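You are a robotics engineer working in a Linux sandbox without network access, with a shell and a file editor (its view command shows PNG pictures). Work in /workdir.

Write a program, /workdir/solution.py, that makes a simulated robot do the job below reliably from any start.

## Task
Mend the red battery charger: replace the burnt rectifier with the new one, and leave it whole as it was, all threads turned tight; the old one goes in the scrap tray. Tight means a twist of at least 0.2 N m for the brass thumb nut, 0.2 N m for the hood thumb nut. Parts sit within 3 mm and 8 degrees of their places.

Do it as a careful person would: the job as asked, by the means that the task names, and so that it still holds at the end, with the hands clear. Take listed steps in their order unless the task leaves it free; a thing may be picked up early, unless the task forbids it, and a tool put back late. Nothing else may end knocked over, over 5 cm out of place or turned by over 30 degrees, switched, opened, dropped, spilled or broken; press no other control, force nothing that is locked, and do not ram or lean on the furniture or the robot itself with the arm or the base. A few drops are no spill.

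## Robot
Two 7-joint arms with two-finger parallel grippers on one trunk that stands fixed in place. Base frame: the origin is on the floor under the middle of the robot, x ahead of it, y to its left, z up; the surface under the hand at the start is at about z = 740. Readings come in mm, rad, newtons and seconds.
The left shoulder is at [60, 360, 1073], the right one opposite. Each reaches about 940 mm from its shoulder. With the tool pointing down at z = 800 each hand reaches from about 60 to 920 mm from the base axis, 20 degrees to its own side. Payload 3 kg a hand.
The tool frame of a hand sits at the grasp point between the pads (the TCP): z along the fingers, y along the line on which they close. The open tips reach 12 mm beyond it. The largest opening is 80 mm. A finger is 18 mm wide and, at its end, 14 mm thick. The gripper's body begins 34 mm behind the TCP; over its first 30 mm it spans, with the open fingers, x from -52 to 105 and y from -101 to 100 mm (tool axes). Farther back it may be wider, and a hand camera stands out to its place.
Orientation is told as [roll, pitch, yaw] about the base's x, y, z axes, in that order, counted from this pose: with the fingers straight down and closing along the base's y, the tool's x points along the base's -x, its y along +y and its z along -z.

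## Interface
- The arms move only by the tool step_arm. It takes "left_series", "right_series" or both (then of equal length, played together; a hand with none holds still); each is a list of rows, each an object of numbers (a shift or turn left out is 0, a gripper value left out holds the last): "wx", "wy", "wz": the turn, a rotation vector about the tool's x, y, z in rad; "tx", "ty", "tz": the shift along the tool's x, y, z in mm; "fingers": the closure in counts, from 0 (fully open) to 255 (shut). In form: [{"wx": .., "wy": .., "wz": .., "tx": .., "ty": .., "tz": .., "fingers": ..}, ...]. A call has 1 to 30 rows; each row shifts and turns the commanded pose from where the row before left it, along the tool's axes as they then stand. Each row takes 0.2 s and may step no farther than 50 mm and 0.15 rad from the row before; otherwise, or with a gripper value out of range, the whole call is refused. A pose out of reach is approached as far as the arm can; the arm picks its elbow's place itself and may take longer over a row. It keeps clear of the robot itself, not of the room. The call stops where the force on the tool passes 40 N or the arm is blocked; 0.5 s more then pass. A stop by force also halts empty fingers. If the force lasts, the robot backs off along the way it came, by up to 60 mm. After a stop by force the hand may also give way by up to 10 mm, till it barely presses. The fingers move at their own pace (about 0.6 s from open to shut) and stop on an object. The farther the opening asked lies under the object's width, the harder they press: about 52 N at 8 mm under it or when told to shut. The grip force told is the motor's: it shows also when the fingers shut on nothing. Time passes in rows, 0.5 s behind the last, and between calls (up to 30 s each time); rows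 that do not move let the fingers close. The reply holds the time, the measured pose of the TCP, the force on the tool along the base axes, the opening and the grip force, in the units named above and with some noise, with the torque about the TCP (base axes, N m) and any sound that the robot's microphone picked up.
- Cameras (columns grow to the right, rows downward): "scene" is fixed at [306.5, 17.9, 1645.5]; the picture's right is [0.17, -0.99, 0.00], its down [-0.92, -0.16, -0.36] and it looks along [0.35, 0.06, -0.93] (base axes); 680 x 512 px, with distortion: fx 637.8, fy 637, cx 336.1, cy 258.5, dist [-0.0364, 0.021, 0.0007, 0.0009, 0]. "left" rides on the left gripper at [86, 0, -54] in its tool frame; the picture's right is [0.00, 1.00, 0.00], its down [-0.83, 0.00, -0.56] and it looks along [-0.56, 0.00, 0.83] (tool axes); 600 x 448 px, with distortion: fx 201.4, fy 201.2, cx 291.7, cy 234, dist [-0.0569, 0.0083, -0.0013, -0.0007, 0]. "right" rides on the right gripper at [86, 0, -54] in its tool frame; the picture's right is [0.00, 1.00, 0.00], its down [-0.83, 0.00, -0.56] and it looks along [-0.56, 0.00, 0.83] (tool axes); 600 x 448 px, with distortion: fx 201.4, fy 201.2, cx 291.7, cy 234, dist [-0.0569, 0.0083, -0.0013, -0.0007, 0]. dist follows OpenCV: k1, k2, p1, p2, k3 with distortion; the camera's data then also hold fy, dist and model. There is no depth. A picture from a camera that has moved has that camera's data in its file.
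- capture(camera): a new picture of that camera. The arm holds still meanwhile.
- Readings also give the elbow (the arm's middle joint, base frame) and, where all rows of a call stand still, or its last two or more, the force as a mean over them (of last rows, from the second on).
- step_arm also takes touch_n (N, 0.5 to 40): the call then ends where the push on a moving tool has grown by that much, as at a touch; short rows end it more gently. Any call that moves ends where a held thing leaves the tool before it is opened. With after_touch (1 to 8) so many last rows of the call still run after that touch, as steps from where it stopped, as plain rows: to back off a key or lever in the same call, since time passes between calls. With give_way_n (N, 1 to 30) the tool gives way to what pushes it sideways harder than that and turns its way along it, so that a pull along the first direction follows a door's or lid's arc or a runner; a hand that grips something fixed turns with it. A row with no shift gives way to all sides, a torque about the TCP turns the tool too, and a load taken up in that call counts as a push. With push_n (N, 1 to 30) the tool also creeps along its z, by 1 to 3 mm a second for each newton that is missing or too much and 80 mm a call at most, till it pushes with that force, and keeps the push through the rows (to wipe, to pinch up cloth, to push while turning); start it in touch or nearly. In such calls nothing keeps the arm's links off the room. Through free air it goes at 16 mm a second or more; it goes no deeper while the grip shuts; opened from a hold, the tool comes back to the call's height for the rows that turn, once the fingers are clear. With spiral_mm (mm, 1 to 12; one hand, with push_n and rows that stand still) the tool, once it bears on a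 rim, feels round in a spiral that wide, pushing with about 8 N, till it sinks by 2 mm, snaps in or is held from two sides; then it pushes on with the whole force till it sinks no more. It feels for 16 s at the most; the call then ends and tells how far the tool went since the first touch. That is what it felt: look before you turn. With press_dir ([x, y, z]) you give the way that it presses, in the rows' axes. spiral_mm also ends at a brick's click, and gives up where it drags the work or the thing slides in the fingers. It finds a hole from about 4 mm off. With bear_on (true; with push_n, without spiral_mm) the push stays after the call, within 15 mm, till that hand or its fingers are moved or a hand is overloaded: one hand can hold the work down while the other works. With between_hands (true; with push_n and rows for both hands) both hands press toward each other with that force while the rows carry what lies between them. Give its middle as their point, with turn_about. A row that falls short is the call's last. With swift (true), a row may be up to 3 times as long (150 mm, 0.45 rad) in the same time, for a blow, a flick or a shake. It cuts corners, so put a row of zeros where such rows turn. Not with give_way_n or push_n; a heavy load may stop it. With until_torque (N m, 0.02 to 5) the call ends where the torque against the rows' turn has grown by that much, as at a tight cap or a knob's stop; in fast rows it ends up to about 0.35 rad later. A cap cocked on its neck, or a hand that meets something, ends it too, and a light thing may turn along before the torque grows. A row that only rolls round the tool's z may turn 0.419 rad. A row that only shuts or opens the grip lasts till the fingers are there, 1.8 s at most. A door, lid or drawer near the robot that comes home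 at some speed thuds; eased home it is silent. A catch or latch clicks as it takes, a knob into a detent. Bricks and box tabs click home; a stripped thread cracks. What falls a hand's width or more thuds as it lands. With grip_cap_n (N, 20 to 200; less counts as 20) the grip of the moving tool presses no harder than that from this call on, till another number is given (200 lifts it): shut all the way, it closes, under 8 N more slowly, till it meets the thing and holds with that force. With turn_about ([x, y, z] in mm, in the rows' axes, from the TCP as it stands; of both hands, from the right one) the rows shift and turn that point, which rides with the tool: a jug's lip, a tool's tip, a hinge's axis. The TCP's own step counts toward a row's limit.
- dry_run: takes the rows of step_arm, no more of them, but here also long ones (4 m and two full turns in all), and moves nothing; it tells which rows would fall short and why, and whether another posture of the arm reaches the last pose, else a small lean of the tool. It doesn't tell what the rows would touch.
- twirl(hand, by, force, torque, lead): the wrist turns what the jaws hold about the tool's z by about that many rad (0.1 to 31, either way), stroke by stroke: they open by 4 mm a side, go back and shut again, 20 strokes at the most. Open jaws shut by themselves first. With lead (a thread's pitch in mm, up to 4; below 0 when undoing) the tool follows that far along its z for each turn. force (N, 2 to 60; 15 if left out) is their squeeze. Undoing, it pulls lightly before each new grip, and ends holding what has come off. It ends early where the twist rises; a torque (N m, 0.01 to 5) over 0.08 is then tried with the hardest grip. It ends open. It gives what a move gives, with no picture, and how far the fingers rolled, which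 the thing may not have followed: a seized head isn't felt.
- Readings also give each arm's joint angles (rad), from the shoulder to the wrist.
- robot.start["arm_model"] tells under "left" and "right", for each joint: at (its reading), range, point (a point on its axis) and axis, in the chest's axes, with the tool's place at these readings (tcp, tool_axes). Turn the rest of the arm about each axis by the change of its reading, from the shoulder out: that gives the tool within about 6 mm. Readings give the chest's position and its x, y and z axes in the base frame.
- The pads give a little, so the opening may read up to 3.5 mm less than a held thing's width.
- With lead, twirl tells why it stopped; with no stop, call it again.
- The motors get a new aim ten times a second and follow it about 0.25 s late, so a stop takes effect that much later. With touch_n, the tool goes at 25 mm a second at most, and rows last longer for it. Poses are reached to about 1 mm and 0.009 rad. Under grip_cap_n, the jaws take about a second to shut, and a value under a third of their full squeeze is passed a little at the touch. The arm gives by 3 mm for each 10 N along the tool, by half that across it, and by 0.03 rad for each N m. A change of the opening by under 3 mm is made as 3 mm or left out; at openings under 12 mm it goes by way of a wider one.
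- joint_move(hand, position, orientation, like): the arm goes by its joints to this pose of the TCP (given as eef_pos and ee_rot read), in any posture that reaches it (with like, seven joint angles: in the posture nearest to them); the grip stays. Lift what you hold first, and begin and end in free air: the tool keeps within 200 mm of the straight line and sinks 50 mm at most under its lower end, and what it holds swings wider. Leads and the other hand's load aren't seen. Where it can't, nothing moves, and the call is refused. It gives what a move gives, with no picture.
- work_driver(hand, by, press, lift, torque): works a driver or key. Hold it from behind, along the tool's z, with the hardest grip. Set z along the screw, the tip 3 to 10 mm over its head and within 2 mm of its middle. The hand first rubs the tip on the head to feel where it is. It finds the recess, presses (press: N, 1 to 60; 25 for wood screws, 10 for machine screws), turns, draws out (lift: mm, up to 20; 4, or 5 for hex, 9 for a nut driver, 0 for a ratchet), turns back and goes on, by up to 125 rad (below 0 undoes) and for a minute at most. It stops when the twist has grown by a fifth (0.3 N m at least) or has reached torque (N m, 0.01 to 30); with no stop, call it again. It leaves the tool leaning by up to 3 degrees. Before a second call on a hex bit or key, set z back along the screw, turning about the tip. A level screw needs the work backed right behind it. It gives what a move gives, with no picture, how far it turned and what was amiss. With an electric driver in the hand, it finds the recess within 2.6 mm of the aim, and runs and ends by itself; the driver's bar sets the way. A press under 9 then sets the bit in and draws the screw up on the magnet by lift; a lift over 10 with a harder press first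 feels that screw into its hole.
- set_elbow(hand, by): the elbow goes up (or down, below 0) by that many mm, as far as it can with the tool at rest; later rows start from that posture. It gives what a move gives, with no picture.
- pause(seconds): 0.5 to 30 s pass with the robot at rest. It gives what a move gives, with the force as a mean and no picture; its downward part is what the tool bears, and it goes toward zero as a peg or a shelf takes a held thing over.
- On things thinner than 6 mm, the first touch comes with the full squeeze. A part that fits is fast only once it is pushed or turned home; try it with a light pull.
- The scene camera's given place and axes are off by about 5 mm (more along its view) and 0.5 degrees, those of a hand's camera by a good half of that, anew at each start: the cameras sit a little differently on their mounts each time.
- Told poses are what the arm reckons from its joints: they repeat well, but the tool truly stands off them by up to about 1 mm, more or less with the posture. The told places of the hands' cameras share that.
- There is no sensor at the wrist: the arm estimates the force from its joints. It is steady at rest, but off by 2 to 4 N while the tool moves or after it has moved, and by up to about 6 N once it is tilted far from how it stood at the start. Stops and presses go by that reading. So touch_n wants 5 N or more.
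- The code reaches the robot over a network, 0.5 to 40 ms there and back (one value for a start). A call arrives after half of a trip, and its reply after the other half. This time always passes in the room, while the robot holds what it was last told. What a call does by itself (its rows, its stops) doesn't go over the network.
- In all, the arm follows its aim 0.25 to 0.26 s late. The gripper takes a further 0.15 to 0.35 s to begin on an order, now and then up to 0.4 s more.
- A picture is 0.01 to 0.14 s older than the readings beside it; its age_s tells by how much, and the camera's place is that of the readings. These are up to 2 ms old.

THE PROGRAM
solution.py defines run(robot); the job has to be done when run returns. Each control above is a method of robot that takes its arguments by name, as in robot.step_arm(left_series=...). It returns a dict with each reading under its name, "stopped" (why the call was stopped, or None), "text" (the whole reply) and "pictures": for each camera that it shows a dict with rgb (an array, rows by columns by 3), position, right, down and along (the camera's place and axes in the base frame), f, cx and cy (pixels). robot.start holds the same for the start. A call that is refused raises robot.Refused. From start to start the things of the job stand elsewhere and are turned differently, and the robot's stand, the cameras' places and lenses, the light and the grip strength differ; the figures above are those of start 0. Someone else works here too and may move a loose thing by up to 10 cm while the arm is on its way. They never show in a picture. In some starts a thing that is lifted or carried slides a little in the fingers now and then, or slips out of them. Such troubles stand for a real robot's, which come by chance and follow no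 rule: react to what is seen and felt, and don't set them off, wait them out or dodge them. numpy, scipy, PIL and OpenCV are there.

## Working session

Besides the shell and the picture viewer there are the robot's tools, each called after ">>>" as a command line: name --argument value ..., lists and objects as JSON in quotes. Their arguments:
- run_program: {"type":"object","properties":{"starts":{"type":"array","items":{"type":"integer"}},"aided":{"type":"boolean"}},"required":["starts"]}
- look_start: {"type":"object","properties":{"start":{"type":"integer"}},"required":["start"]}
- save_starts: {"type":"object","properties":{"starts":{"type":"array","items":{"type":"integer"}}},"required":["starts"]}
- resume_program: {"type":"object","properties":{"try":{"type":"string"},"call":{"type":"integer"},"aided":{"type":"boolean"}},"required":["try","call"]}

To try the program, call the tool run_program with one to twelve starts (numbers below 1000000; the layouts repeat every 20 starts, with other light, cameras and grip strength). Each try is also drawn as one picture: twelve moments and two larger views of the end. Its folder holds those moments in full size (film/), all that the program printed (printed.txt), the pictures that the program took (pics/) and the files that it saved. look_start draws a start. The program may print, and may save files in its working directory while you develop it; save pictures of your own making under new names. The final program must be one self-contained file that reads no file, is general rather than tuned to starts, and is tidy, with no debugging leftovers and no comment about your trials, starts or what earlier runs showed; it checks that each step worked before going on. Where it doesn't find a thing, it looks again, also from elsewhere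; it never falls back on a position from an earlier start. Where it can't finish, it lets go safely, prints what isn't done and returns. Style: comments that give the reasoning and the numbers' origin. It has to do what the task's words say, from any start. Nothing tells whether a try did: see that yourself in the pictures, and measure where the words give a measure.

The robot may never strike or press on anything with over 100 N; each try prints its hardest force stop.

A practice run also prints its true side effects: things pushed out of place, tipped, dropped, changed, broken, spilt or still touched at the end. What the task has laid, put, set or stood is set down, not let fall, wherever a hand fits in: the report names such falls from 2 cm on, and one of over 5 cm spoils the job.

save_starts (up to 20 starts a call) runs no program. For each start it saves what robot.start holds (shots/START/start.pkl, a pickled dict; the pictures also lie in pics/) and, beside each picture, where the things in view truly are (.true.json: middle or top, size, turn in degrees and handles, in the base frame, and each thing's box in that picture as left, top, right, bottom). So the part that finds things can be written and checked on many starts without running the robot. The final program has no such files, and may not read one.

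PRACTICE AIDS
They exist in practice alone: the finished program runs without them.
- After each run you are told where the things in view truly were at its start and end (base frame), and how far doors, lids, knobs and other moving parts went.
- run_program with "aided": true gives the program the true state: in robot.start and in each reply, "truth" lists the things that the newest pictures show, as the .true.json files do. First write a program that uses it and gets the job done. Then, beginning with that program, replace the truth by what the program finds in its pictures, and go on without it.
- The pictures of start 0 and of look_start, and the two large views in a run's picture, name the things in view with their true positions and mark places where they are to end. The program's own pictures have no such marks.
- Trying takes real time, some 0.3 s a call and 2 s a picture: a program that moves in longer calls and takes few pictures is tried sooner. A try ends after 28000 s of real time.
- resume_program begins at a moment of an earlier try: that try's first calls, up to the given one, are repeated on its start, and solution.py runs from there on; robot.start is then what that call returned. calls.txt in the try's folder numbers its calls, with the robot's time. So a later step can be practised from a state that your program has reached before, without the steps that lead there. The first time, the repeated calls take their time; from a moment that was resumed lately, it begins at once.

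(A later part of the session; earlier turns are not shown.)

```bash
cd /workdir; cat src/a_head.py src/b_shapes.py src/c_view.py
```

```text
import copy

import cv2
import numpy as np
from scipy.spatial.transform import Rotation

PI = np.pi
UP = np.array([0.0, 0.0, 1.0])


# ---------------------------------------------------------------- poses

def pose(p=(0, 0, 0), R=np.eye(3)):
    T = np.eye(4)
    T[:3, :3], T[:3, 3] = R, p
    return T


def turn(w):
    return Rotation.from_rotvec(w).as_matrix()


def flat(p, yaw=0.0):
    """The pose of an upright thing."""
    return pose(p, turn(UP * yaw))


def down(p, yaw):
    """The pose of a tool that points straight down."""
    return pose(p, turn(UP * yaw) @ np.diag([-1.0, 1.0, -1.0]))


def at(T, P):
    return np.asarray(P, float) @ T[:3, :3].T + T[:3, 3]


def nudged(T, d):
    """T shifted by d[:3] and turned about its own origin by d[3:]."""
    return pose(T[:3, 3] + d[:3], turn(d[3:]) @ T[:3, :3])


def yaw_of(T):
    """Heading of a thing or tool, read from its y axis."""
    return np.arctan2(-T[0, 1], T[1, 1])


def level(grip):
    """A part's pose in the tool's frame without its lean."""
    tool = down((0, 0, 0), 0)
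    return inv(tool) @ flat(at(tool, grip[:3, 3]), yaw_of(tool @ grip))


def wrap(a, period=2 * PI):
    return (a + period / 2) % period - period / 2


def norm(v):
    return np.linalg.norm(v, axis=-1)


def grid(*axes):
    return np.stack(np.meshgrid(*axes, indexing='ij'), -1).reshape(-1, len(axes))


inv = np.linalg.inv


# ---------------------------------------------------------------- edge models
# A model is a table of points on edges: place (3), direction (3), the normals
# of the two faces that meet there (3 + 3), and 1 where the edge shows only as
# an outline (the flank of a cylinder).

def line(a, b, n1=UP, n2=UP, step=3.0, outline=0):
    a, b = np.array(a, float), np.array(b, float)
    n = max(2, int(norm(b - a) / step))
    return np.array([[*(a + (b - a) * (i + 0.5) / n), *((b - a) / norm(b - a)), *n1, *n2, outline]
                     for i in range(n)])


def ring(r, z, face=1, n=12, xy=(0, 0), rim=False):
    """A circle on a top (face 1) or bottom (-1); a rim also shows from the side."""
    rows = []
    for a in np.arange(n) * 2 * PI / n:
        out = np.array([np.cos(a), np.sin(a), 0])
        rows.append([*(r * out + [*xy, z]), *np.cross(UP, out), *(face * UP), *(out if rim else face * UP), 0])
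    return np.array(rows)


def flanks(r, z0, z1, xy=(0, 0), step=4.0):
    ways = [np.array([np.cos(a), np.sin(a), 0]) for a in np.arange(49) * PI / 24]
    return np.vstack([line(r * b + [*xy, z0], r * b + [*xy, z1], a, c, step, 1)
                      for a, b, c in zip(ways[0::2], ways[1::2], ways[2::2])])


def block(lo, hi, step=3.0):
    rows, corner, axes = [], np.array([lo, hi], float), np.eye(3)
    for k in range(3):
        i, j = (k + 1) % 3, (k + 2) % 3
        for s, t in grid((0, 1), (0, 1)):
            base = axes[i] * corner[s, i] + axes[j] * corner[t, j]
            rows.append(line(base + axes[k] * lo[k], base + axes[k] * hi[k],
                             axes[i] * (2 * s - 1), axes[j] * (2 * t - 1), step))
    return np.vstack(rows)


def moved(model, T):
    R = T[:3, :3]
    return np.hstack([at(T, model[:, :3]), *[model[:, i:i + 3] @ R.T for i in (3, 6, 9)], model[:, 12:]])


# ---------------------------------------------------------------- seeing

class View:
    """One picture with its camera; for a hand's camera also the tool's pose and opening."""

    def __init__(self, pic, tool=None, opening=80.0, mount=np.zeros(6)):
        self.rgb = cv2.GaussianBlur(pic['rgb'].astype(np.float32), (0, 0), 0.6)
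        # The root lifts the dark parts, so that black on grey counts like grey on white.
        tone = np.sqrt(self.rgb + 4) * 16
        gx, gy = (cv2.Scharr(tone, cv2.CV_32F, *k, scale=1 / 32) for k in ((1, 0), (0, 1)))
        self.slopes = np.dstack([(gx * gx).sum(2), (gx * gy).sum(2), (gy * gy).sum(2)])
        self.focal = np.array([pic['f'], pic.get('fy', pic['f'])])
        self.centre = np.array([pic['cx'], pic['cy']])
        self.dist = np.array(pic.get('dist', np.zeros(5)), float)
        u, _, v = np.linalg.svd(np.array([pic['right'], pic['down'], pic['along']], float).T)
        self.told = pose(pic['position'], u @ v)
        self.tool, self.opening = tool, opening
        self.remount(mount)

    def remount(self, mount):
        """Correct the told camera pose by the mount's error, given in the tool's axes."""
        self.pose = self.told
        if self.tool is not None:
            self.pose = self.tool @ nudged(inv(self.tool) @ self.told, mount)
        self.eye = self.pose[:3, 3]

    def from_tool(self):
        """The same view with the tool's frame as the world, for a thing in the hand."""
        view = copy.copy(self)
        view.pose, view.tool = inv(self.tool) @ self.pose, np.eye(4)
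        view.eye = view.pose[:3, 3]
        return view

    def project(self, P):
        q = (P - self.eye) @ self.pose[:3, :3]
        x, y = (np.clip(q[..., i] / np.maximum(q[..., 2], 1), -3, 3) for i in (0, 1))
        k1, k2, p1, p2, k3 = self.dist
        r = x * x + y * y
        s = 1 + np.minimum(r, 4) * (k1 + np.minimum(r, 4) * (k2 + np.minimum(r, 4) * k3))
        uv = [x * s + 2 * p1 * x * y + p2 * (r + 2 * x * x), y * s + 2 * p2 * x * y + p1 * (r + 2 * y * y)]
        return np.stack(uv, -1) * self.focal + self.centre

    def shows(self, P):
        """Which points lie in the picture and not behind the gripper."""
        uv = self.project(P)
        ok = np.all((uv > 3) & (uv < np.array(self.rgb.shape[1::-1]) - 4), -1)
        if self.tool is not None:
            eye, q = at(inv(self.tool), self.eye), at(inv(self.tool), P)
            ray = q - eye
            ok &= -ray[..., 0] < 3.2 * ray[..., 2]          # the body fills the picture's foot
            for x in (10, 0, -10):                           # across the fingers' 18 mm
                s = (x - eye[0]) / np.minimum(ray[..., 0], -1e-6)
                y = np.abs(eye[1] + s * ray[..., 1]) - self.opening / 2
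                back = 13 - (eye[2] + s * ray[..., 2])
                ok &= ~((s < 1) & (back > 0) & (y > -1.5) & (y < 16 + back))
        return ok

    def pick(self, image, uv):
        xy = np.asarray(uv, np.float32).reshape(-1, 2)
        padded = np.resize(xy, (-(-len(xy) // 512), 512, 2))
        out = cv2.remap(image, padded, None, cv2.INTER_LINEAR, borderMode=cv2.BORDER_REPLICATE)
        return out.reshape(-1, 3)[:len(xy)].reshape(*np.shape(uv)[:-1], 3)

    def colour(self, P):
        return self.pick(self.rgb, self.project(P))

    def facing(self, model):
        sight = self.eye - model[:, :3]
        sight /= norm(sight)[:, None]
        a, b = ((model[:, i:i + 3] * sight).sum(1) for i in (6, 9))
        return np.where(model[:, 12] > 0, a * b < 0, np.maximum(a, b) > 0.08)

    def across(self, P, along):
        """Where edge points show, and the unit normals of the edge in the picture."""
        uv = self.project(P)
        t = self.project(P + 0.2 * along) - uv
        return uv, t[..., ::-1] * [1, -1] / (norm(t)[..., None] + 1e-9)

    def sharpness(self, uv, n):
        """How much more the picture changes across the edge than along it, from 0 to 1."""
        xx, xy, yy = np.moveaxis(self.pick(self.slopes, uv), -1, 0)
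        cross = np.maximum(xx * n[..., 0] ** 2 + 2 * xy * n[..., 0] * n[..., 1] + yy * n[..., 1] ** 2, 0)
        gain = np.maximum(np.sqrt(cross) - np.sqrt(np.maximum(xx + yy - cross, 0)), 0)
        return gain ** 2 / (gain ** 2 + 6.0 ** 2)            # grain gives slopes of 1 to 3

    def match(self, model, reach):
        """For the visible points of a placed model, the likeliest edge within reach (px)."""
        index = np.flatnonzero(self.facing(model) & self.shows(model[:, :3]))
        uv, n = self.across(model[index, :3], model[index, 3:6])
        steps = np.arange(-reach - 1, reach + 1.01, 0.5)
        if not len(index):
            return index, uv, n, np.zeros(0)
        cut = self.pick(self.rgb, uv[:, None] + steps[:, None] * n[:, None])
        slope, steps = norm(cut[:, 2:] - cut[:, :-2]), steps[1:-1]
        left, mid, right = slope[:, :-2], slope[:, 1:-1], slope[:, 2:]
        merit = np.where((mid >= left) & (mid >= right), np.sqrt(mid), 0) * np.exp(-(steps[1:-1] / reach) ** 2)
        rows, k = np.arange(len(index)), merit.argmax(1)
        left, mid, right = left[rows, k], mid[rows, k], right[rows, k]
        shift = steps[1:-1][k] + np.clip(0.25 * (right - left) / (2 * mid - left - right + 1e-6), -0.5, 0.5)
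        found = uv + shift[:, None] * n
        return index, found, n, self.sharpness(found, n) * (merit[rows, k] > 0)


def solve(views, place, x, leeway, reaches=(4, 3, 2, 2, 1.5, 1.5)):
    """Adjust the numbers x, each loosely held within its leeway, till the model place(x)
    lies on the pictures' edges. Gives x and the share of the visible model that does."""
    x, leeway = np.array(x, float), np.array(leeway, float)
    start, free = x.copy(), np.flatnonzero(leeway)
    for reach in reaches:
        model = place(x)
        matches = [v.match(model, reach) for v in views]

        def misses(x):
            P = place(x)[:, :3]
            return np.concatenate([((v.project(P[i]) - uv) * n).sum(1) for v, (i, uv, n, _) in zip(views, matches)])

        sure = np.concatenate([m[3] for m in matches])
        if len(sure) < 8:
            return x, 0.0
        r = misses(x)
        J = np.stack([(misses(x + 1e-3 * leeway * (np.arange(len(x)) == k)) - r) * 1e3 for k in free], 1)
        off, step = ((x - start)[free] / leeway[free]), np.zeros(len(free))
        for _ in range(3):
            w = sure / (1 + ((r + J @ step) / (0.3 * reach)) ** 2) ** 2 / 0.5 ** 2
            step = -np.linalg.solve(J.T * w @ J + np.eye(len(free)), J.T * w @ r + off)
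        x[free] += step * leeway[free]
    return x, float(np.mean(sure * np.exp(-(misses(x) / 0.8) ** 2)))


def fit(views, model, T, leeway, **how):
    """Refine a thing's pose; leeway is for its shift and its turn along the base's axes."""
    d, score = solve(views, lambda d: moved(model, nudged(T, d)), np.zeros(6), leeway, **how)
    return nudged(T, d), score


def sweep(views, model, T, shifts):
    """How well the model at T, moved by each of the shifts, lies on the pictures' edges."""
    total, count = np.zeros(len(shifts)), np.zeros(len(shifts))
    placed = moved(model, T)
    for v in views:
        seen = placed[v.facing(placed)]
        P = seen[:, :3] + shifts[:, None]
        ok = v.shows(P)
        total += (v.sharpness(*v.across(P, seen[:, 3:6])) * ok).sum(1)
        count += np.maximum(ok.sum(1), 0.6 * len(seen))
    return total / np.maximum(count, 1)
```

```bash
cd /workdir; cat src/d_kit.py src/e_find.py src/f_arm.py
```

```text
# ---------------------------------------------------------------- the kit
# Sizes in mm, measured on the parts. The charger's frame lies on the table under
# the hood's middle, x from its front to its back, y along the handle.

HOOD_TOP, WALL_TOP, POST_TIP = 99.0, 96.5, 114.0
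POSTS = [(-42.0, 70.0), (42.0, -70.0)]
STUD, STUD_TIP = (0.0, -35.7), 95.0
PITCH, THREAD = 0.7, 5.0            # M4; a nut comes free this far above its seat
X, Y = np.eye(3)[:2]


def outline(a, b, z=0.0, step=5.0, corner=0.0):
    return np.vstack([line((s * a, corner - b, z), (s * a, b - corner, z), step=step) for s in (1, -1)]
                     + [line((corner - a, s * b, z), (a - corner, s * b, z), step=step) for s in (1, -1)])


def stud_model(xy, tip):
    return np.vstack([ring(1.7, tip, n=8, xy=xy), flanks(2, tip - 13, tip, xy, 2)])


NUT = np.vstack([ring(12.75, 7, 1, 24, rim=True), ring(12.75, -2.1, -1, 24, rim=True),
                 flanks(12.75, -2, 7), ring(2.5, 7, 1, 10), ring(2.5, -7, -1, 10)])
SINK = np.vstack([ring(21, -9.5, -1, 40, rim=True), flanks(21, -9.5, 9.5, step=3),
                  ring(3.1, 9.5), ring(8, 9.5), ring(3.1, -9.5, -1)])
DOT = np.array([-11.5, -11.5, 6.0])         # a rectifier's red dot, as it has to lie in the charger
RECTIFIER = np.vstack([block((-15.9, -15.9, -6), (15.9, 15.9, 6)), ring(3.3, 6), ring(3.3, -6, -1),
                       ring(2.7, 6, n=8, xy=DOT[:2])])
HOOD = outline(62, 88, step=4)
CLOSED = np.vstack([outline(62, 88, HOOD_TOP, 4)] + [ring(12.75, HOOD_TOP + 13.9, n=24, xy=p) for p in POSTS])
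CHASSIS = np.vstack(
    [line((s * x, -84, WALL_TOP), (s * x, 84, WALL_TOP), step=6) for s in (1, -1) for x in (57.8, 60.4)]
    + [line((s * 57.8, t * 84, 15), (s * 57.8, t * 84, WALL_TOP), -s * X, t * Y, 6) for s, t in grid((1, -1), (1, -1))]
    + [line((-57, s * 84, 15), (57, s * 84, 15), step=6) for s in (1, -1)]
    + [moved(outline(13.9, 32.7, 71.6, 4), pose((0, 29.4, 0)))]         # the transformer's core
    + [stud_model(p, POST_TIP) for p in POSTS])
TRAY = outline(40, 50, 0, 3, 10)
TRAY_RIM, TRAY_FLOOR, BOARD_TOP = 29.0, 13.0, 9.0


def ramp(value, zero, one):
    return np.clip((value - zero) / (one - zero), 0, 1)


def tint(name, rgb):
    """How well a colour fits a kind, from 0 to 1. Ratios are used, since the light changes;
    the cameras' casts move them by under a tenth."""
    r, g, b = np.moveaxis(rgb + 8, -1, 0)
    light, warm, green = (r + g + b) / 3, r / b, 2 * g / (r + b)
    plain = ramp(green, 1.12, 1.06) * ramp(green, 0.86, 0.92)
    if name == 'red':
        return ramp(r / g, 1.3, 1.5) * ramp(g / b, 1.45, 1.25)
    if name == 'gold':
        return ramp(warm, 1.9, 2.5) * ramp(g / b, 1.5, 1.9)
    if name == 'silver':
        return plain * ramp(warm, 1.35, 1.15) * ramp(light, 70, 100)
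    if name == 'black':
        return ramp(light, 55, 35)
    return plain * ramp(warm, 1.6, 1.35) * ramp(light, 115, 85)


class Part:
    """A loose thing. Heights count from its origin: top (its upper face), foot (what it stands
    on) and hold (the TCP; the fingertips then stay 2 to 4 mm above the foot or the seat)."""

    def __init__(self, name, model, colour, size, top, foot, hold, span, ways=0, seat=None):
        self.name, self.model, self.colour, self.size = name, model, colour, size
        self.top, self.foot, self.hold, self.span = top, foot, hold, span
        self.ways = ways            # in how many directions it can be gripped; 0 if round
        self.seat = seat            # its place in the charger
        self.pose = None            # where it was last seen or put
        self.grip = None            # its pose in the tool's frame while it is held
        self.seated = seat is not None


def make_parts():
    nuts = [Part('hood nut', NUT, 'dark', (24, 24), 7, -7, 7.3, 25, 0, (*p, HOOD_TOP + 7)) for p in POSTS]
    return (nuts,
            Part('hood', HOOD, 'red', (124, 176), 0, -80, 29, 14, 2, (0, 0, HOOD_TOP)),
            Part('brass nut', NUT, 'gold', (24, 24), 7, -7, 7.5, 25, 0, (*STUD, 87)),
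            Part('heat sink', SINK, 'black', (38, 38), 9.5, -9.5, 11.5, 42, 0, (*STUD, 70.5)),
            Part('burnt rectifier', RECTIFIER, 'dark', (32, 32), 6, -15, 9.5, 32, 4, (*STUD, 55)),
            Part('new rectifier', RECTIFIER, 'silver', (32, 32), 6, -15, 10, 32, 4, (*STUD, 55)))


# ---------------------------------------------------------------- finding

def spots(views, colour, size, z, near, radius, count=4):
    """Likely poses of a patch of that colour and size at height z, the best first."""
    cell = max(1.5, min(size) / 25)
    steps = np.arange(-radius - max(size), radius + max(size), cell)
    xy = grid(steps, steps).reshape(len(steps), len(steps), 2)
    P = np.dstack([xy + near[:2], np.full(xy.shape[:2], z)])
    seen = [v.shows(P).astype(np.float32) for v in views]
    likely = sum(tint(colour, v.colour(P)) * s for v, s in zip(views, seen)).astype(np.float32)
    seen = sum(seen)
    band = max(6, min(size) / 6)
    steps = np.arange(-int(0.75 * max(size) / cell) - 5, int(0.75 * max(size) / cell) + 6) * cell
    best, yaws = np.full(seen.shape, -1.0), np.zeros(seen.shape)
    for yaw in np.arange(0, PI / 2 - 0.01, PI / 12) if size[0] == size[1] else np.arange(0, PI - 0.01, PI / 36):
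        beyond = (np.abs(grid(steps, steps) @ turn(UP * yaw)[:2, :2]) - np.array(size) / 2).max(1)
        shares = []
        for zone in (beyond < 0, (beyond > 2) & (beyond < 2 + band)):
            kernel = (zone / zone.sum()).reshape(len(steps), -1).astype(np.float32)
            shares.append(cv2.filter2D(likely, -1, kernel) / np.maximum(cv2.filter2D(seen, -1, kernel), 0.8))
        score = shares[0] - 0.8 * shares[1]
        yaws, best = np.where(score > best, yaw, yaws), np.maximum(score, best)
    best[norm(xy) > radius] = -1
    found = []
    while len(found) < count and best.max() > 0.2:
        i = np.unravel_index(best.argmax(), best.shape)
        found.append(flat(P[i], yaws[i]))
        best[norm(xy - xy[i]) < 0.7 * min(size)] = -1
    return found


def snap(views, model, T, within, yaws=(0,), dz=0.0):
    """The best fit of a level model within so many mm of T and at these turns from it."""
    steps = np.arange(-within, within + 0.1, 1.0 if within < 9 else 1.5)
    shifts = grid(steps, steps, (0,))
    tries = []
    for yaw in yaws:
        turned = nudged(T, np.array([0, 0, 0, 0, 0, yaw]))
        scores = sweep(views, model, turned, shifts)
        tries.append((scores.max(), nudged(turned, np.r_[shifts[scores.argmax()], 0, 0, 0])))
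    tries.sort(key=lambda t: -t[0])
    leeway = [3, 3, dz, 0, 0, 0.1 if len(yaws) > 1 else 0]
    return max((fit(views, model, T, leeway) for _, T in tries[:3]), key=lambda f: f[1])


def share(views, colour, T, points):
    """How much of these points of a thing at T has that colour."""
    P = at(T, points)
    seen = [tint(colour, v.colour(P))[v.shows(P)] for v in views]
    return float(np.concatenate(seen + [[0]]).mean())


# ---------------------------------------------------------------- an arm

class Dropped(Exception):
    """The held part has left the fingers."""


class Stuck(Exception):
    """The job cannot go on."""


REACH = 782             # mm from the shoulder with the tool down; the arm is straight at 800
WRIST = (-3.4, 1.85)    # the last joint's range, less 0.25 rad at each end
TOUCH = 6               # N; the force reading of a moving arm is off by up to 4


def hand_points(opening):
    """The underside of the gripper in the tool's frame: fingers, body, cable and camera."""
    points = [(x, s * (opening / 2 + y), z) for x in (-9, 0, 9) for s in (1, -1)
              for y, z in ((0, 12), (7, 12), (14, 12), (14, -5), (20, -12), (26, -20))]
    for xs, ys, z in (((-22, 22), 101, -34), ((-33, 33), 101, -46), ((-52, -33), 70, -55), ((33, 105), 30, -42)):
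        points += [(x, y, z) for x, y in grid(np.linspace(*xs, int((xs[1] - xs[0]) / 8) + 2),
                                              np.linspace(-ys, ys, ys // 4 + 1))]
    return np.array(points, float)


class Arm:
    def __init__(self, robot, side):
        self.robot, self.side = robot, side
        self.sign = 1 if side == 'left' else -1
        self.shoulder = np.array(robot.start['arm_model'][side]['point'][0][:2], float)
        self.mount = np.zeros(6)        # how far the camera sits off its told place
        self.calibrated = False
        self.load = None
        self.yaw = 0.0                  # of the aim, counted on beyond half a turn
        self.read(robot.start)
        self.sync()

    def read(self, reply):
        def get(name):
            return np.array(reply[f'{self.side}_{name}'], float)
        R = Rotation.from_euler('xyz', get('ee_rot')).as_matrix() @ np.diag([-1.0, 1.0, -1.0])
        self.tool = pose(get('eef_pos'), R)
        self.width, self.twist = float(get('width')), float(get('wrist_torque')[2])

    def sync(self):
        self.aim = self.tool.copy()
        self.yaw += wrap(yaw_of(self.tool) - self.yaw)

    def yaws(self, p):
        """The tool's lowest and highest yaw at p; the wrist turns with the arm's heading."""
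        heading = 1.25 * np.arctan2(*(p[:2] - self.shoulder)[::-1])
        return sorted(heading + self.sign * q for q in WRIST)

    def unwound(self, T):
        middle = np.mean(self.yaws(T[:3, 3]))
        return middle + wrap(yaw_of(T) - middle)

    def reaches(self, T):
        low, high = self.yaws(T[:3, 3])
        wrist = at(T, (0, 0, -207))
        return norm(wrist[:2] - self.shoulder) < REACH and low - 0.01 <= self.unwound(T) <= high + 0.01

    def run(self, rows, **how):
        """Play rows and keep track of the commanded pose. Tells why it stopped, if it did."""
        for i in range(0, len(rows), 30):
            part = rows[i:i + 30]
            reply = self.robot.step_arm(**{f'{self.side}_series': part}, **how)
            self.read(reply)
            before = self.yaw
            for row in part:
                step = np.array([row.get(k, 0.0) for k in ('tx', 'ty', 'tz', 'wx', 'wy', 'wz')])
                self.aim = self.aim @ pose(step[:3], turn(step[3:]))
                self.yaw += wrap(yaw_of(self.aim) - self.yaw)
            short = norm(self.aim[:3, 3] - self.tool[:3, 3]) > 6
            why = reply['stopped'] or ('it fell short' if short and 'push_n' not in how else None)
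            if why or 'push_n' in how:
                self.yaw = (self.yaw + before) / 2
                self.sync()
            if self.load and (self.width < self.load.span - 7 or 'left the tool' in (why or '')):
                raise Dropped
            if why:
                return why
        return None

    def path(self, T, step):
        """Rows along a straight line to T, with the wrist going the way that its range allows."""
        yaws = np.array([self.yaw, self.unwound(T)])
        first, last = (turn(-UP * y) @ P[:3, :3] for y, P in zip(yaws, (self.aim, T)))
        lean = Rotation.from_matrix(first.T @ last).as_rotvec()
        shift = T[:3, 3] - self.aim[:3, 3]
        n = int(max(norm(shift) / step, (abs(yaws[1] - yaws[0]) + norm(lean)) / 0.14)) + 1
        poses = [pose(self.aim[:3, 3] + s * shift, turn(UP * (yaws @ [1 - s, s])) @ first @ turn(s * lean))
                 for s in np.linspace(0, 1, n + 1)]
        steps = [inv(a) @ b for a, b in zip(poses, poses[1:])]
        return [dict(zip(('tx', 'ty', 'tz', 'wx', 'wy', 'wz'),
                         map(float, (*S[:3, 3], *Rotation.from_matrix(S[:3, :3]).as_rotvec())))) for S in steps]

    def go(self, T, step=40, **how):
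        return self.run(self.path(T, step), **how)

    def shift(self, d, step=40, **how):
        return self.go(pose(d) @ self.aim, step, **how)

    def rise(self, z, step=25):
        if self.aim[2, 3] < z - 0.5:
            self.shift(UP * (z - self.aim[2, 3]), step)

    def travel(self, T, height, opening=None):
        """Up to that height, across, and down at 50 mm/s, at which a stop stays well under 100 N."""
        height = max(height, T[2, 3])
        self.rise(height)
        over = pose(UP * (height - T[2, 3])) @ T
        if self.load is None and abs(self.unwound(T) - self.yaw) > 1 and abs(self.aim[2, 2]) > 0.999:
            self.run(rolls(np.clip(self.unwound(T), *self.yaws(self.aim[:3, 3])) - self.yaw))
        rows = self.path(over, 45)
        if opening:
            rows[0].update(jaws(opening))
        why = self.run(rows)
        if why:
            raise Stuck(f'the {self.side} arm was stopped on its way ({why})')
        if height > T[2, 3]:
            self.go(T, 10)

    def settle(self, T):
        """Trim the aim till the tool stands at T; joint friction alone leaves up to 1 mm."""
        self.go(T, 8)
        for _ in range(4):
            miss = np.r_[T[:3, 3] - self.tool[:3, 3],
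                         Rotation.from_matrix(T[:3, :3] @ self.tool[:3, :3].T).as_rotvec()]
            if norm(miss[:2]) < 0.35 and abs(miss[2]) < 0.7 and norm(miss[3:]) < 0.007:
                break
            self.go(nudged(self.aim, 0.7 * miss))

    def lower(self, z, beyond=0.0):
        """Sink to height z, or so far beyond it, till something is touched. Tells how far above z
        the tool stayed. An early stop is tried again a little harder, as it may be a false one."""
        for force in (TOUCH, TOUCH + 3):
            self.shift(UP * (z - beyond - self.tool[2, 3]), 4, touch_n=force)
            if self.tool[2, 3] < z + 1.5:
                break
        return self.tool[2, 3] - z

    def look(self):
        picture = self.robot.capture(camera=self.side)['pictures'][self.side]
        return View(picture, self.tool, self.width, self.mount)


def jaws(opening):
    return {'fingers': int(round(255 * (1 - opening / 80)))}


def rolls(angle, step=0.41):
    """Rows that change a downward tool's yaw by this angle."""
    n = int(abs(angle) / step) + 1
    return [{'wz': float(-angle / n)}] * n
```

```bash
cd /workdir; cat src/g_job.py src/z_run.py
```

```text
# ---------------------------------------------------------------- the job

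CARRY = 150             # TCP over the table on the way: above the handle (133) and all that is parked
TIGHT = 0.38            # N m: near twice what is asked, and under the 0.5 at which the pads slip


class Job:
    def __init__(self, robot):
        self.robot = robot
        self.arms = [Arm(robot, 'left'), Arm(robot, 'right')]
        self.arm = self.worker = None
        self.nuts, self.hood, self.brass, self.sink, self.old, self.new = make_parts()
        self.parts = [*self.nuts, self.hood, self.brass, self.sink, self.old, self.new]
        self.table = 740.0                  # as the task gives it; measured below
        self.charger = self.board = self.tray = self.foam = self.bare = None
        self.strokes = {}
        self.done = 0

    def steps(self):
        steps = [('find the charger', self.survey)]
        for nut in self.nuts:
            steps += [('undo a hood nut', self.undo, nut), ('lay that nut aside', self.bring, nut, self.park)]
        steps += [('lift off the hood', self.bring, self.hood, self.park),
                  ('look inside', self.look_inside),
                  ('undo the brass nut', self.undo, self.brass),
                  ('lay the brass nut aside', self.bring, self.brass, self.park),
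                  ('take off the heat sink', self.bring, self.sink, self.park),
                  ('scrap the burnt rectifier', self.bring, self.old, self.scrap),
                  ('plug in the new rectifier', self.bring, self.new, self.mount),
                  ('put back the heat sink', self.bring, self.sink, self.mount),
                  ('put on the brass nut', self.bring, self.brass, self.mount),
                  ('tighten the brass nut', self.tighten, self.brass),
                  ('put back the hood', self.bring, self.hood, self.mount)]
        for nut in self.nuts:
            steps += [('put on a hood nut', self.bring, nut, self.mount), ('tighten that nut', self.tighten, nut)]
        return steps

    def mend(self):
        for name, action, *things in self.steps()[self.done:]:
            action(*things)
            self.done += 1
            print('done:', name)
        self.rest(self.arm)

    # ------------------------------------------------------------ the arms

    def rest(self, arm):
        """Out to its own side and high up, clear of the other arm and of the cameras' view."""
        place = down((arm.shoulder[0] + 360, arm.shoulder[1] + 150 * arm.sign, self.table + 340), 0)
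        arm.rise(self.table + 260)
        arm.go(place, 45)

    def use(self, arm):
        if arm is not self.arm:
            self.rest(next(a for a in self.arms if a is not arm))
            self.arm = arm
            arm.rise(self.table + 260)

    def travel(self, T, opening=None):
        arm = self.arm
        height = self.table + (POST_TIP + 12 + arm.load.hold + 80 if arm.load is self.hood else CARRY)
        if norm(T[:2, 3] - arm.aim[:2, 3]) < 10 and abs(arm.unwound(T) - arm.yaw) < 0.2:
            height = arm.aim[2, 3]
        elif arm.aim[2, 3] > height + 60:
            height += 60
        arm.travel(T, height, opening)

    def view_of(self, p, height, yaw=0.0, back=0.0):
        """A picture of point p from that height over the table, as near as the arm reaches."""
        arm = self.arm
        xy = p[:2] - back * np.array([np.cos(yaw), np.sin(yaw)])
        out = xy - arm.shoulder
        xy = arm.shoulder + out * min(1, (REACH - 10) / norm(out))
        low, high = arm.yaws(xy)
        T = down((*xy, self.table + height), yaw)
        self.travel(down(T[:3, 3], np.clip(arm.unwound(T), low, high)), 80)
        return arm.look()

    # ------------------------------------------------------------ finding the charger

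    def survey(self):
        pictures = self.robot.start['pictures']
        views = [View(pictures['scene'])] + [View(pictures[a.side], a.tool) for a in self.arms]
        for height in (0, 300, 340):
            if height:
                for arm in self.arms:
                    self.use(arm)
                    views.append(self.view_of(arm.shoulder + [440, -200 * arm.sign], height))
                self.rest(self.arm)
                views.append(View(self.robot.capture(camera='scene')['pictures']['scene']))
            for T in spots(views, 'red', self.hood.size, self.table + HOOD_TOP, np.array([550, 0]), 500, 1 + height // 150):
                if self.measure(flat((*T[:2, 3], self.table), wrap(yaw_of(T), PI))):
                    return
        raise Stuck('the charger was not found')

    def measure(self, charger):
        """Look at the hood from four sides: that gives both its pose and the camera's mount."""
        self.worker = arm = min(self.arms, key=lambda a: norm(at(charger, [(*p, 0) for p in POSTS])[:, :2] - a.shoulder).max())
        self.use(arm)
        front = self.view_of(charger[:3, 3], 270, back=190)
        for T in spots([front], 'red', self.hood.size, self.table + HOOD_TOP, charger[:3, 3], 110, 1):
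            charger = flat((*T[:2, 3], self.table), wrap(yaw_of(T), PI))
        if share([front], 'red', charger, grid((-35, 35), (-45, 0, 45), (HOOD_TOP,))) < 0.6:
            return False
        low, high = arm.yaws(charger[:3, 3])
        views = [self.view_of(charger[:3, 3], 200, yaw) for yaw in np.linspace(high - 0.3, low + 0.3, 4)]
        found = spots(views, 'red', self.hood.size, self.table + HOOD_TOP, charger[:3, 3], 110, 1)
        if not found:
            return False
        guess = flat((*found[0][:2, 3], self.table), wrap(yaw_of(found[0]), PI))

        def place(x):
            for v in views:
                v.remount(x[6:])
            return moved(CLOSED, nudged(guess, x[:6]))

        # Turning the wrist cannot tell the camera's height from the hood's; a touch does, below.
        x, score = solve(views, place, np.zeros(12), [10, 10, 10, 0, 0, 0.1, 3, 3, 0, 0.005, 0.005, 0.005],
                         reaches=(12, 10, 8, 6, 5, 4, 3, 2, 2, 1.5, 1.5))
        if score < 0.4:
            return False
        self.charger = self.board = nudged(guess, x[:6])
        arm.mount, arm.calibrated, self.table = x[6:], True, self.charger[2, 3]
        front.remount(arm.mount)
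        self.note_seats()
        self.map_table([front] + views)
        self.find_tray(views + [front])
        self.new.pose = self.foam = self.find_new(views + [front])
        self.feel_table()
        return True

    def note_seats(self):
        for part in self.parts:
            if part.seated and part is not self.new:
                part.pose = self.charger @ pose(part.seat)

    def map_table(self, views):
        """Note where the bare table top shows in any of the views, in cells of 5 mm."""
        steps = np.arange(-450, 451, 5.0)
        P = grid(steps, steps, (0,)) + self.board[:3, 3]
        colours = [np.log(v.colour(P) + 8) for v in views]
        hues = [c - c.mean(1, keepdims=True) for c in colours]
        seen = [v.shows(P) for v in views]
        local = at(inv(self.board), P)
        near = seen[0] & (local[:, 0] < -120) & (norm(local) < 300)
        hue, light = np.median(hues[0][near], 0), np.median(colours[0][near])
        bare = np.any([s & (norm(h - hue) < 0.075) & (np.abs(c.mean(1) - light) < 0.55)
                       for s, h, c in zip(seen, hues, colours)], 0)
        bare = cv2.medianBlur(bare.reshape(len(steps), -1).astype(np.uint8), 3)
        self.bare = cv2.distanceTransform(np.pad(bare, 1), cv2.DIST_L2, 5)[1:-1, 1:-1] * 5

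    def room(self, P):
        """How far these points lie from the nearest thing on the table at the start."""
        i = np.clip(np.round((P[..., :2] - self.board[:2, 3] + 450) / 5).astype(int), 0, len(self.bare) - 1)
        return self.bare[i[..., 0], i[..., 1]]

    def find_tray(self, views, near=None, radius=350):
        near = self.charger[:3, 3] if near is None else near
        fits = [snap(views, TRAY, T, 8, np.arange(-0.15, 0.16, 0.05))
                for T in spots(views, 'silver', (80, 100), self.table + TRAY_RIM, near, radius, 3)]
        T, score = max(fits, key=lambda f: f[1], default=(None, 0))
        if score > 0.33:
            self.tray = T
        return score > 0.33

    def find_new(self, views):
        fits = [self.recognise(self.new, views, T @ pose((0, 0, -6)), 6)
                for T in spots(views, 'silver', (32, 32), self.table + 33, self.charger[:3, 3], 350)]
        T, score = max(fits, key=lambda f: f[1], default=(None, 0))
        return T if score > 0.35 else None

    def feel_table(self):
        """Touch the table with the fingertips; what the camera made of its height was off by the
        error of the camera's own height."""
        arm = self.arm
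        spot = self.free_spot(self.nuts[0], pose((0, 0, 7), np.diag([-1.0, 1.0, -1.0])))
        self.travel(pose(UP * 22) @ spot, 30)
        arm.lower(self.table + 12, 12)
        error = arm.tool[2, 3] - 12 - self.table
        arm.shift(UP * 30)
        if abs(error) > 9:
            raise Stuck('the table is not where the camera shows it')
        arm.mount[2] -= error
        self.table += error
        for name in ('charger', 'board', 'tray', 'foam'):
            if getattr(self, name) is not None:
                setattr(self, name, pose(UP * error) @ getattr(self, name))
        self.new.pose = self.foam
        self.note_seats()

    def look_inside(self):
        """The hood looks the same from both ends; the transformer and the brass nut tell which is which."""
        view = self.view_of(self.charger[:3, 3], 185, yaw_of(self.charger) - self.arm.sign * PI / 2)
        self.find_charger([view])
        ends = [self.charger @ flat((0, 0, 0), yaw) for yaw in (0, PI)]
        self.charger = max(ends, key=lambda T: self.recognise(self.brass, [view], T @ pose(self.brass.seat), 4)[1])
        if self.charger is ends[1]:
            for nut in self.nuts:
                nut.seat = (-nut.seat[0], -nut.seat[1], nut.seat[2])
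        self.note_seats()

    def find_charger(self, views):
        """Follow the charger, which stands loose, in pictures taken close to it."""
        model = CHASSIS if not self.hood.seated else moved(HOOD, pose(self.hood.seat))
        for within, yaws in ((3, (-0.01, 0.01)), (25, np.arange(-0.2, 0.21, 0.025))):
            T, score = snap(views, model, self.charger, within, yaws)
            if score > 0.36:
                self.charger = T
                self.note_seats()
                return True
        return False

    # ------------------------------------------------------------ what is in the way

    def blocks(self, but=None):
        """All known things as boxes: a frame, the corners in it, and the top's height."""
        t, c = self.table, self.charger
        boxes = [(self.board, (-105, -250), (105, 210), t + BOARD_TOP), (c, (-74, -60), (-60, 0), t + 50),
                 (c, (-60, -84), (60, 84), t + 15), (c, (-14, -4), (14, 63), t + 72), (c, (-27, 8), (27, 52), t + 58),
                 (c @ pose((*STUD, 0)), (-17, -17), (17, 17), t + 49), (c @ pose((*STUD, 0)), (-2, -2), (2, 2), t + STUD_TIP)]
        boxes += [(c, (x - 1.5, -84), (x + 1.5, 84), t + WALL_TOP) for x in (-59, 59)]
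        boxes += [(c @ pose((*p, 0)), (-4, -4), (4, 4), t + POST_TIP) for p in POSTS]
        if self.foam is not None:
            boxes.append((self.foam, (-22, -22), (22, 22), t + 21))
        if self.tray is not None:
            boxes.append((self.tray, (-40, -50), (40, 50), t + TRAY_FLOOR))
            boxes += [(self.tray, (x - 2, -50), (x + 2, 50), t + TRAY_RIM) for x in (-38, 38)]
            boxes += [(self.tray, (-40, y - 2), (40, y + 2), t + TRAY_RIM) for y in (-48, 48)]
        for part in self.parts:
            if part is not but and part.pose is not None and part.grip is None:
                half = np.array(part.size) / 2 + 1
                boxes.append((flat(part.pose[:3, 3], yaw_of(part.pose)), -half, half, part.pose[2, 3] + part.top))
                if part is self.hood:
                    boxes.append((part.pose, (-7, -46), (7, 46), part.pose[2, 3] + 34))
        return boxes

    def heights(self, P, but=None, margin=0.0):
        """The height of the known things under these points."""
        z = np.full(len(P), self.table)
        for T, low, high, top in self.blocks(but):
            xy = (P[:, :2] - T[:2, 3]) @ T[:2, :2]
            inside = np.all((xy > np.array(low) - margin) & (xy < np.array(high) + margin), 1)
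            z[inside] = np.maximum(z[inside], top)
        return z

    def clearance(self, tool, opening, but=None, margin=3.0):
        """How far the gripper stays above the known things, and how much of it hangs low over others."""
        P = at(tool, hand_points(opening))
        z = self.heights(P, but, margin)
        strange = (z == self.table) & (self.room(P) == 0) & (P[:, 2] < self.table + 125)
        return (P[:, 2] - z).min(), strange.mean()

    def free_spot(self, part, grip, arms=None, turns=(0, PI / 2, -PI / 2, PI)):
        """The nearest tool pose that stands the part on bare table, with room for the open hand."""
        arm, radius = self.arm, max(part.size) / 2
        steps = np.arange(-440, 441, 10.0)
        P = grid(steps, steps, (0,)) + self.board[:3, 3] * [1, 1, 0] + UP * (self.table - part.foot)
        P = P[(self.room(P) > min(part.size) / 2 + 25) & (P[:, 0] < self.charger[0, 3])]
        for a in arms or [arm]:
            P = P[norm(P[:, :2] - a.shoulder) < REACH - 50]
        if part is self.hood:               # the tray and the new rectifier have to stay within reach of the fingers
            for T in (self.tray, self.new.pose):
                P = P if T is None else P[norm(P[:, :2] - T[:2, 3]) > 205]
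        rim = grid(*[np.linspace(-s / 2 - 20, s / 2 + 20, 7) for s in part.size], (0,))
        level = flat((0, 0, 0), yaw_of(arm.aim @ grip))
        for p in P[np.argsort(norm(P[:, :2] - arm.tool[:2, 3]))][:600]:
            for yaw in turns:
                T = flat(p, yaw) @ level
                tool = T @ inv(grip)
                ground = at(T, rim)
                if arm.reaches(tool) and self.room(ground).min() > 0 and self.heights(ground, part).max() == self.table:
                    gap, strange = self.clearance(tool, part.span + 20, part, 12)
                    if gap > -1 and strange < 0.02:
                        return tool
        raise Stuck(f'there is no room on the table for the {part.name}')

    # ------------------------------------------------------------ seeing a part

    def recognise(self, part, views, T, within):
        """The part's pose near T if it stands upright there, and how sure that is."""
        T = flat(T[:3, 3], yaw_of(T))
        yaws = np.arange(-0.2, 0.21, 0.1 if part.ways == 4 else 0.025) if part.ways else (0,)
        T, score = snap(views, part.model, T, within, yaws)
        if part.ways == 4:
            T = max((T @ flat((0, 0, 0), k * PI / 2) for k in range(4)),
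                    key=lambda T: share(views, 'red', T, DOT + grid((-1, 1), (-1, 1), (0,))))
< truncated lines 289-308 >
    def taken(self, part, T):
        return any(p is not part and p.pose is not None and norm(p.pose[:3, 3] - T[:3, 3]) < 12 for p in self.parts)

    def check_grip(self, part, view):
        """Measure how the part sits in the fingers. Tells how far it leans."""
        hand = [view.from_tool()]
        steps = np.arange(-12, 12.1, 1.0)
        shifts = grid(steps, (0,), steps)
        best = fit(hand, part.model, part.grip, [2, 0.5, 0.3 if part is not self.hood else 2, 0, 0.03, 0.02 * bool(part.ways)])
        for lean in np.arange(-0.6, 0.61, 0.15):
            T = nudged(part.grip, np.array([0, 0, 0, 0, lean, 0]))
            T = nudged(T, np.r_[shifts[sweep(hand, part.model, T, shifts).argmax()], 0, 0, 0])
            T, score = fit(hand, part.model, T, [2, 0.5, 2, 0, 0.1, 0.02 * bool(part.ways)])
            if score > best[1] * 1.25:
                best = T, score
        if best[1] > 0.3:
            part.grip = best[0]
        return np.arccos(min(1, abs(part.grip[2, 2])))

    # ------------------------------------------------------------ taking and putting

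    def bring(self, part, put):
        """Get the part to where put sets it, taking it up again wherever it falls."""
        for _ in range(8):
            try:
                if part.grip is None:
                    self.take(part, put == self.mount)
                if put(part):
                    return
            except Dropped:
                print(f'the {part.name} slipped out of the fingers')
                near = (self.arm.tool @ part.grip)[:3, 3]
                self.arm.load = part.grip = part.pose = None
                part.seated = False
                self.search(part, near)
        raise Stuck(f'the {part.name} would not go into its place')

    def grips(self, part, for_seat):
        """Ways to take the part as it lies, the best first: an arm and a tool pose."""
        p = at(part.pose, (0, 0, part.hold))
        inside = part in (self.sink, self.old, self.new) and norm(at(inv(self.charger), p)[:2] - STUD) < 5
        if inside or part.ways == 2:        # between the walls the fingers only fit across the charger
            yaws = yaw_of(self.charger if inside else part.pose) + np.array([-PI / 2, PI / 2])
        else:
            yaws = yaw_of(part.pose) + np.arange(0, 2 * PI - 0.01, PI / 2 if part.ways else PI / 6)
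        options = []
        for arm in self.arms:
            for yaw in yaws:
                tool = down(p, yaw)
                gap, strange = (0, 0) if inside else self.clearance(tool, part.span + 12, part)
                if arm.reaches(tool) and gap > -1.5:
                    grip = inv(tool) @ part.pose
                    seats = self.seatings(arm, part, grip) if for_seat else [tool]
                    swing = min([abs(arm.unwound(T) - arm.unwound(tool)) for T in seats], default=20)
                    cost = swing + 10 * strange + 4 * (arm is not self.worker)
                    options.append((cost + 0.2 * abs(arm.unwound(tool) - np.mean(arm.yaws(p))), arm, tool))
        return [o[1:] for o in sorted(options, key=lambda o: o[0])]

    def take(self, part, for_seat):
        failed = 0
        for _ in range(8):
            if part.pose is None:
                self.search(part, self.charger[:3, 3])
            options = self.grips(part, for_seat)
            if not options:
                raise Stuck(f'the {part.name} lies where the fingers cannot get at it')
            arm, tool = options[failed // 2 % len(options)]
            self.use(arm)
            if not arm.calibrated:
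                self.match_camera()
            self.travel(pose(UP * (45 if part is not self.hood else 55)) @ tool, part.span + 12)
            view = arm.look()
            if part.seated:
                self.find_charger([view])
            T, score = self.recognise(part, [view], part.pose, 8)
            if score < 0.3:
                self.search(part, part.pose[:3, 3])
                continue
            tool = down(at(T, (0, 0, part.hold)), yaw_of(tool) + wrap(yaw_of(T) - yaw_of(part.pose), PI / 2))
            part.pose = T
            arm.settle(pose(UP * (part.top - part.hold + 16 if part is not self.hood else 21)) @ tool)
            if arm.lower(tool[2, 3]) < 3:
                arm.run([jaws(0), {}])
                if abs(arm.width - part.span) < 4:
                    self.hold(part)
                    return
                arm.run([jaws(part.span + 12)])
            arm.shift(UP * 45, 10)
            failed += 1
        raise Stuck(f'the {part.name} could not be gripped')

    def hold(self, part):
        part.grip = inv(self.arm.tool) @ part.pose
        part.grip[1, 3] = 0                 # the fingers centre it
        self.arm.load = part

    def match_camera(self):
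        """Correct the second hand's camera on the charger, whose pose the first has measured."""
        arm = self.arm
        view = self.view_of(self.charger[:3, 3], 200, back=0, yaw=yaw_of(self.charger) - arm.sign * PI / 2)
        model = CHASSIS if not self.hood.seated else moved(HOOD, pose(self.hood.seat))
        T, _ = snap([view], model, self.charger, 7, dz=4)
        T, score = fit([view], model, T, [4, 4, 4, 0, 0, 0], reaches=(5, 4, 3, 2, 2, 1.5))
        if score > 0.3:
            arm.mount[:3] = arm.tool[:3, :3].T @ (self.charger[:3, 3] - T[:3, 3])
        arm.calibrated = True

    def lift(self, part):
        """Draw the part straight up, gently while it is on its stud or pins."""
        if part.pose is not None:
            part.pose, part.seated = None, False
            self.arm.shift(UP * 18, 6)

    def let_go(self, part, opening=12):
        arm = self.arm
        part.pose, part.grip, arm.load = arm.tool @ part.grip, None, None
        arm.run([jaws(part.span + opening)])
        arm.shift(UP * 45, 15)

    def set_down(self, part, tool):
        """Lower the part till it stands; a slide in the fingers makes that come early."""
        self.lift(part)
        self.travel(pose(UP * 25) @ tool)
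        if self.arm.lower(tool[2, 3], 6) > 20:
            raise Stuck(f'something is in the way of the {part.name}')
        z = (tool @ part.grip)[2, 3]
        self.let_go(part)
        part.pose = flat((*part.pose[:2, 3], z), yaw_of(part.pose))

    def park(self, part, arms=None):
        self.set_down(part, self.free_spot(part, level(part.grip), arms))
        return True

    def scrap(self, part):
        if self.tray is None:
            raise Stuck('the scrap tray was not found')
        arm = self.arm
        self.lift(part)
        for _ in range(3):
            p = self.tray[:3, 3] + UP * (TRAY_FLOOR - TRAY_RIM - part.foot + part.hold)
            tools = [down(p, yaw) for yaw in arm.yaw + np.arange(0, 2 * PI, PI / 12)]
            tools = [T for T in tools if arm.reaches(T) and self.clearance(T, part.span + 8, part, 1)[0] > 0]
            if not tools:
                raise Stuck('the hand does not fit at the scrap tray')
            tool = min(tools, key=lambda T: abs(arm.unwound(T) - arm.yaw) + 10 * self.clearance(T, 40, part)[1])
            self.travel(pose(UP * 75) @ tool)
            if self.find_tray([arm.look()], p, 110) and norm(self.tray[:2, 3] - p[:2]) < 4:
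                break
        self.set_down(part, tool)
        return True

    def stroke(self, arm, nut):
        """The lower of the two yaws, half a turn apart, between which a nut is worked. Beside the
        handle the fingers have to open along its end, 0.62 rad off the charger's axes."""
        low, high = arm.yaws(at(self.charger, nut.seat))
        start = (low + high - PI) / 2
        if nut in self.nuts:
            start += wrap(yaw_of(self.charger) - 0.62 - start, PI)
        return float(np.clip(start, low + 0.02, high - PI - 0.02))

    def seatings(self, arm, part, grip):
        """The tool poses from which this arm can put the part, held so, on its seat."""
        seat = self.charger @ pose(part.seat)
        if part.ways:
            tools = [seat @ flat((0, 0, 0), yaw) @ inv(grip) for yaw in ((0, PI) if part.ways == 2 else (0,))]
        else:
            yaws = np.array([-PI / 2, PI / 2]) + yaw_of(seat) if part is self.sink else self.stroke(arm, part) + np.array([0, PI])
            tools = [pose(seat[:3, 3] - at(down((0, 0, 0), yaw), grip[:3, 3])) @ down((0, 0, 0), yaw) for yaw in yaws]
        if part is self.new:
            tools = [T for T in tools if abs(np.sin(yaw_of(T) - yaw_of(seat))) > 0.9]
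        tools = [T for T in tools if arm.reaches(T)]
        return sorted(tools, key=lambda T: abs(arm.unwound(T) - arm.yaw))

    def mount(self, part):
        """Put a part on its stud or studs, and see that it has gone all the way down."""
        arm = self.arm
        if not self.seatings(arm, part, level(part.grip)):
            return not self.park(part, self.arms)
        threaded = part.model is NUT
        tip = self.table + (POST_TIP if part in (*self.nuts, self.hood) else STUD_TIP)
        mouth = part.foot if part.ways != 4 else -6         # where the stud enters
        above = tip - mouth - self.table - part.seat[2]     # from the seat up to where it does
        self.lift(part)
        self.travel(pose(UP * (above + (22 if part is not self.hood else 12))) @ self.seatings(arm, part, level(part.grip))[0])
        view = arm.look()
        if part is not self.hood:
            self.find_charger([view])
        if self.check_grip(part, view) > 0.09:
            return not self.park(part)
        tool = self.seatings(arm, part, level(part.grip) if part is not self.hood else part.grip)[0]
        z = tool[2, 3] + (THREAD if threaded else 0)
        arm.settle(pose(UP * (above + 4)) @ tool)
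        for _ in range(3):
            if arm.lower(z, 3) < 4.5:
                break
            arm.run([{}] * 3, push_n=8, spiral_mm=4)
        else:
            arm.rise(tool[2, 3] + above + 12, 8)
            return not self.park(part)
        self.let_go(part, 11)
        part.pose = flat((*at(self.charger, part.seat)[:2], self.table + part.seat[2] + THREAD * threaded), yaw_of(part.pose))
        view = arm.look()
        T, score = self.recognise(part, [view], part.pose, 8)
        part.seated = score > 0.3 and norm(T[:2, 3] - part.pose[:2, 3]) < 4
        part.pose = T
        return part.seated

    # ------------------------------------------------------------ threads

    def centre_on(self, nut, yaw, raised):
        """Bring the open fingers over a nut that sits so far above its seat. Gives the tool's pose
        for a nut that is home."""
        arm = self.arm
        for _ in range(3):
            T = self.charger @ pose(nut.seat) @ pose(UP * raised)
            self.travel(down(at(T, UP * (nut.hold + 42)), yaw), nut.span + 11)
            view = arm.look()
            self.find_charger([view])
            seen, score = self.recognise(nut, [view], self.charger @ pose(nut.seat) @ pose(UP * raised), 5)
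            if score > 0.3 and norm(seen[:2, 3] - T[:2, 3]) < 8:
                tool = down(at(seen, UP * (nut.hold - raised)), yaw)
                arm.settle(pose(UP * (raised + 15)) @ tool)
                if arm.lower(tool[2, 3] + raised) < 2.5:
                    return tool
                arm.shift(UP * 20, 10)
        raise Stuck(f'the fingers could not be set round the {nut.name}')

    def new_grip(self, nut, back, z):
        """Open, turn back and grip again at height z. The fingers' backs clear the handle only
        if the hand goes up by 12 mm for the way back."""
        sink = float(self.arm.aim[2, 3] + 12 - z)
        self.arm.run([jaws(nut.span + 11), {'tz': -12.0}] + rolls(back) + [{'tz': sink / 2}] * 2 + [jaws(0)])

    def comes_along(self):
        """Pull by 2 mm: a free nut follows, one on its thread holds the hand back."""
        arm = self.arm
        z = arm.tool[2, 3]
        arm.run([{'tz': -2.0}, {}])
        return arm.tool[2, 3] - z > 1.1

    def undo(self, nut):
        self.use(self.worker)
        arm = self.arm
        self.centre_on(nut, self.stroke(arm, nut), 0)
        z = arm.aim[2, 3]
        arm.run([jaws(0)])
        for stroke in range(1, 31):
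            if abs(arm.width - nut.span) > 4:
                raise Stuck(f'the {nut.name} is not between the fingers')
            raised = min(stroke * PITCH / 2, THREAD)
            arm.run(rolls(PI))
            if raised > THREAD / 2 and self.comes_along():
                self.strokes[nut] = stroke
                nut.pose = flat(arm.tool[:3, 3] - UP * nut.hold, yaw_of(arm.tool))
                self.hold(nut)
                return
            self.new_grip(nut, -PI, z + raised)
        raise Stuck(f'the {nut.name} does not come off')

    def tighten(self, nut):
        self.use(self.worker)
        arm = self.arm
        low = self.stroke(arm, nut)
        self.centre_on(nut, low + PI, THREAD)
        z = arm.aim[2, 3] - THREAD
        arm.run([jaws(0)])
        turned, idle, caught = 0.0, [], False
        for _ in range(32):
            if not caught:
                arm.run([{'tz': 1.5}])      # about 5 N, for the thread to catch
            near_end = turned > (self.strokes[nut] - 4) * PI
            stopped = arm.run(rolls(-PI, 0.2 if near_end else 0.41), until_torque=0.22)
            turned += (low + PI - arm.yaw) * caught
            if stopped or arm.twist - np.median(idle + [0.05]) > 0.2:
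                if self.snug(np.median(idle + [0.05]), low):
                    arm.run([jaws(nut.span + 11)])
                    arm.shift(UP * 45, 15)
                    nut.pose, nut.seated = self.charger @ pose(nut.seat), True
                    return
            else:
                idle.append(arm.twist)
            if not caught:
                arm.run([{'tz': -1.5}])
                caught = not self.comes_along()
                if not caught:
                    arm.run([{'tz': 2.0}])
            raised = max(THREAD - turned * PITCH / (2 * PI), 0)
            self.new_grip(nut, low + PI - arm.yaw, z + raised)
        raise Stuck(f'the {nut.name} does not get tight')

    def snug(self, idle, low):
        """Turn on in small steps, reading the twist; single readings scatter by 0.07 N m."""
        arm, twists = self.arm, []
        while arm.yaw > low - 0.2 and len(twists) < 14:
            arm.run(rolls(-0.04) + [{}])
            twists.append(arm.twist - idle)
            if len(twists) >= 3 and np.mean(twists[-3:]) > TIGHT:
                return True
            if len(twists) >= 3 and np.mean(twists[-3:]) < 0.12:
                return False
        return len(twists) == 14 and max(np.convolve(twists, np.ones(4) / 4, 'valid')) > 0.3

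    def give_up(self, why):
        print(f'stopped: {why}')
        print('not done:', '; '.join(step[0] for step in self.steps()[self.done:]))


def run(robot):
    job = Job(robot)
    try:
        job.mend()
    except (Stuck, robot.Refused) as why:
        job.give_up(why)
```

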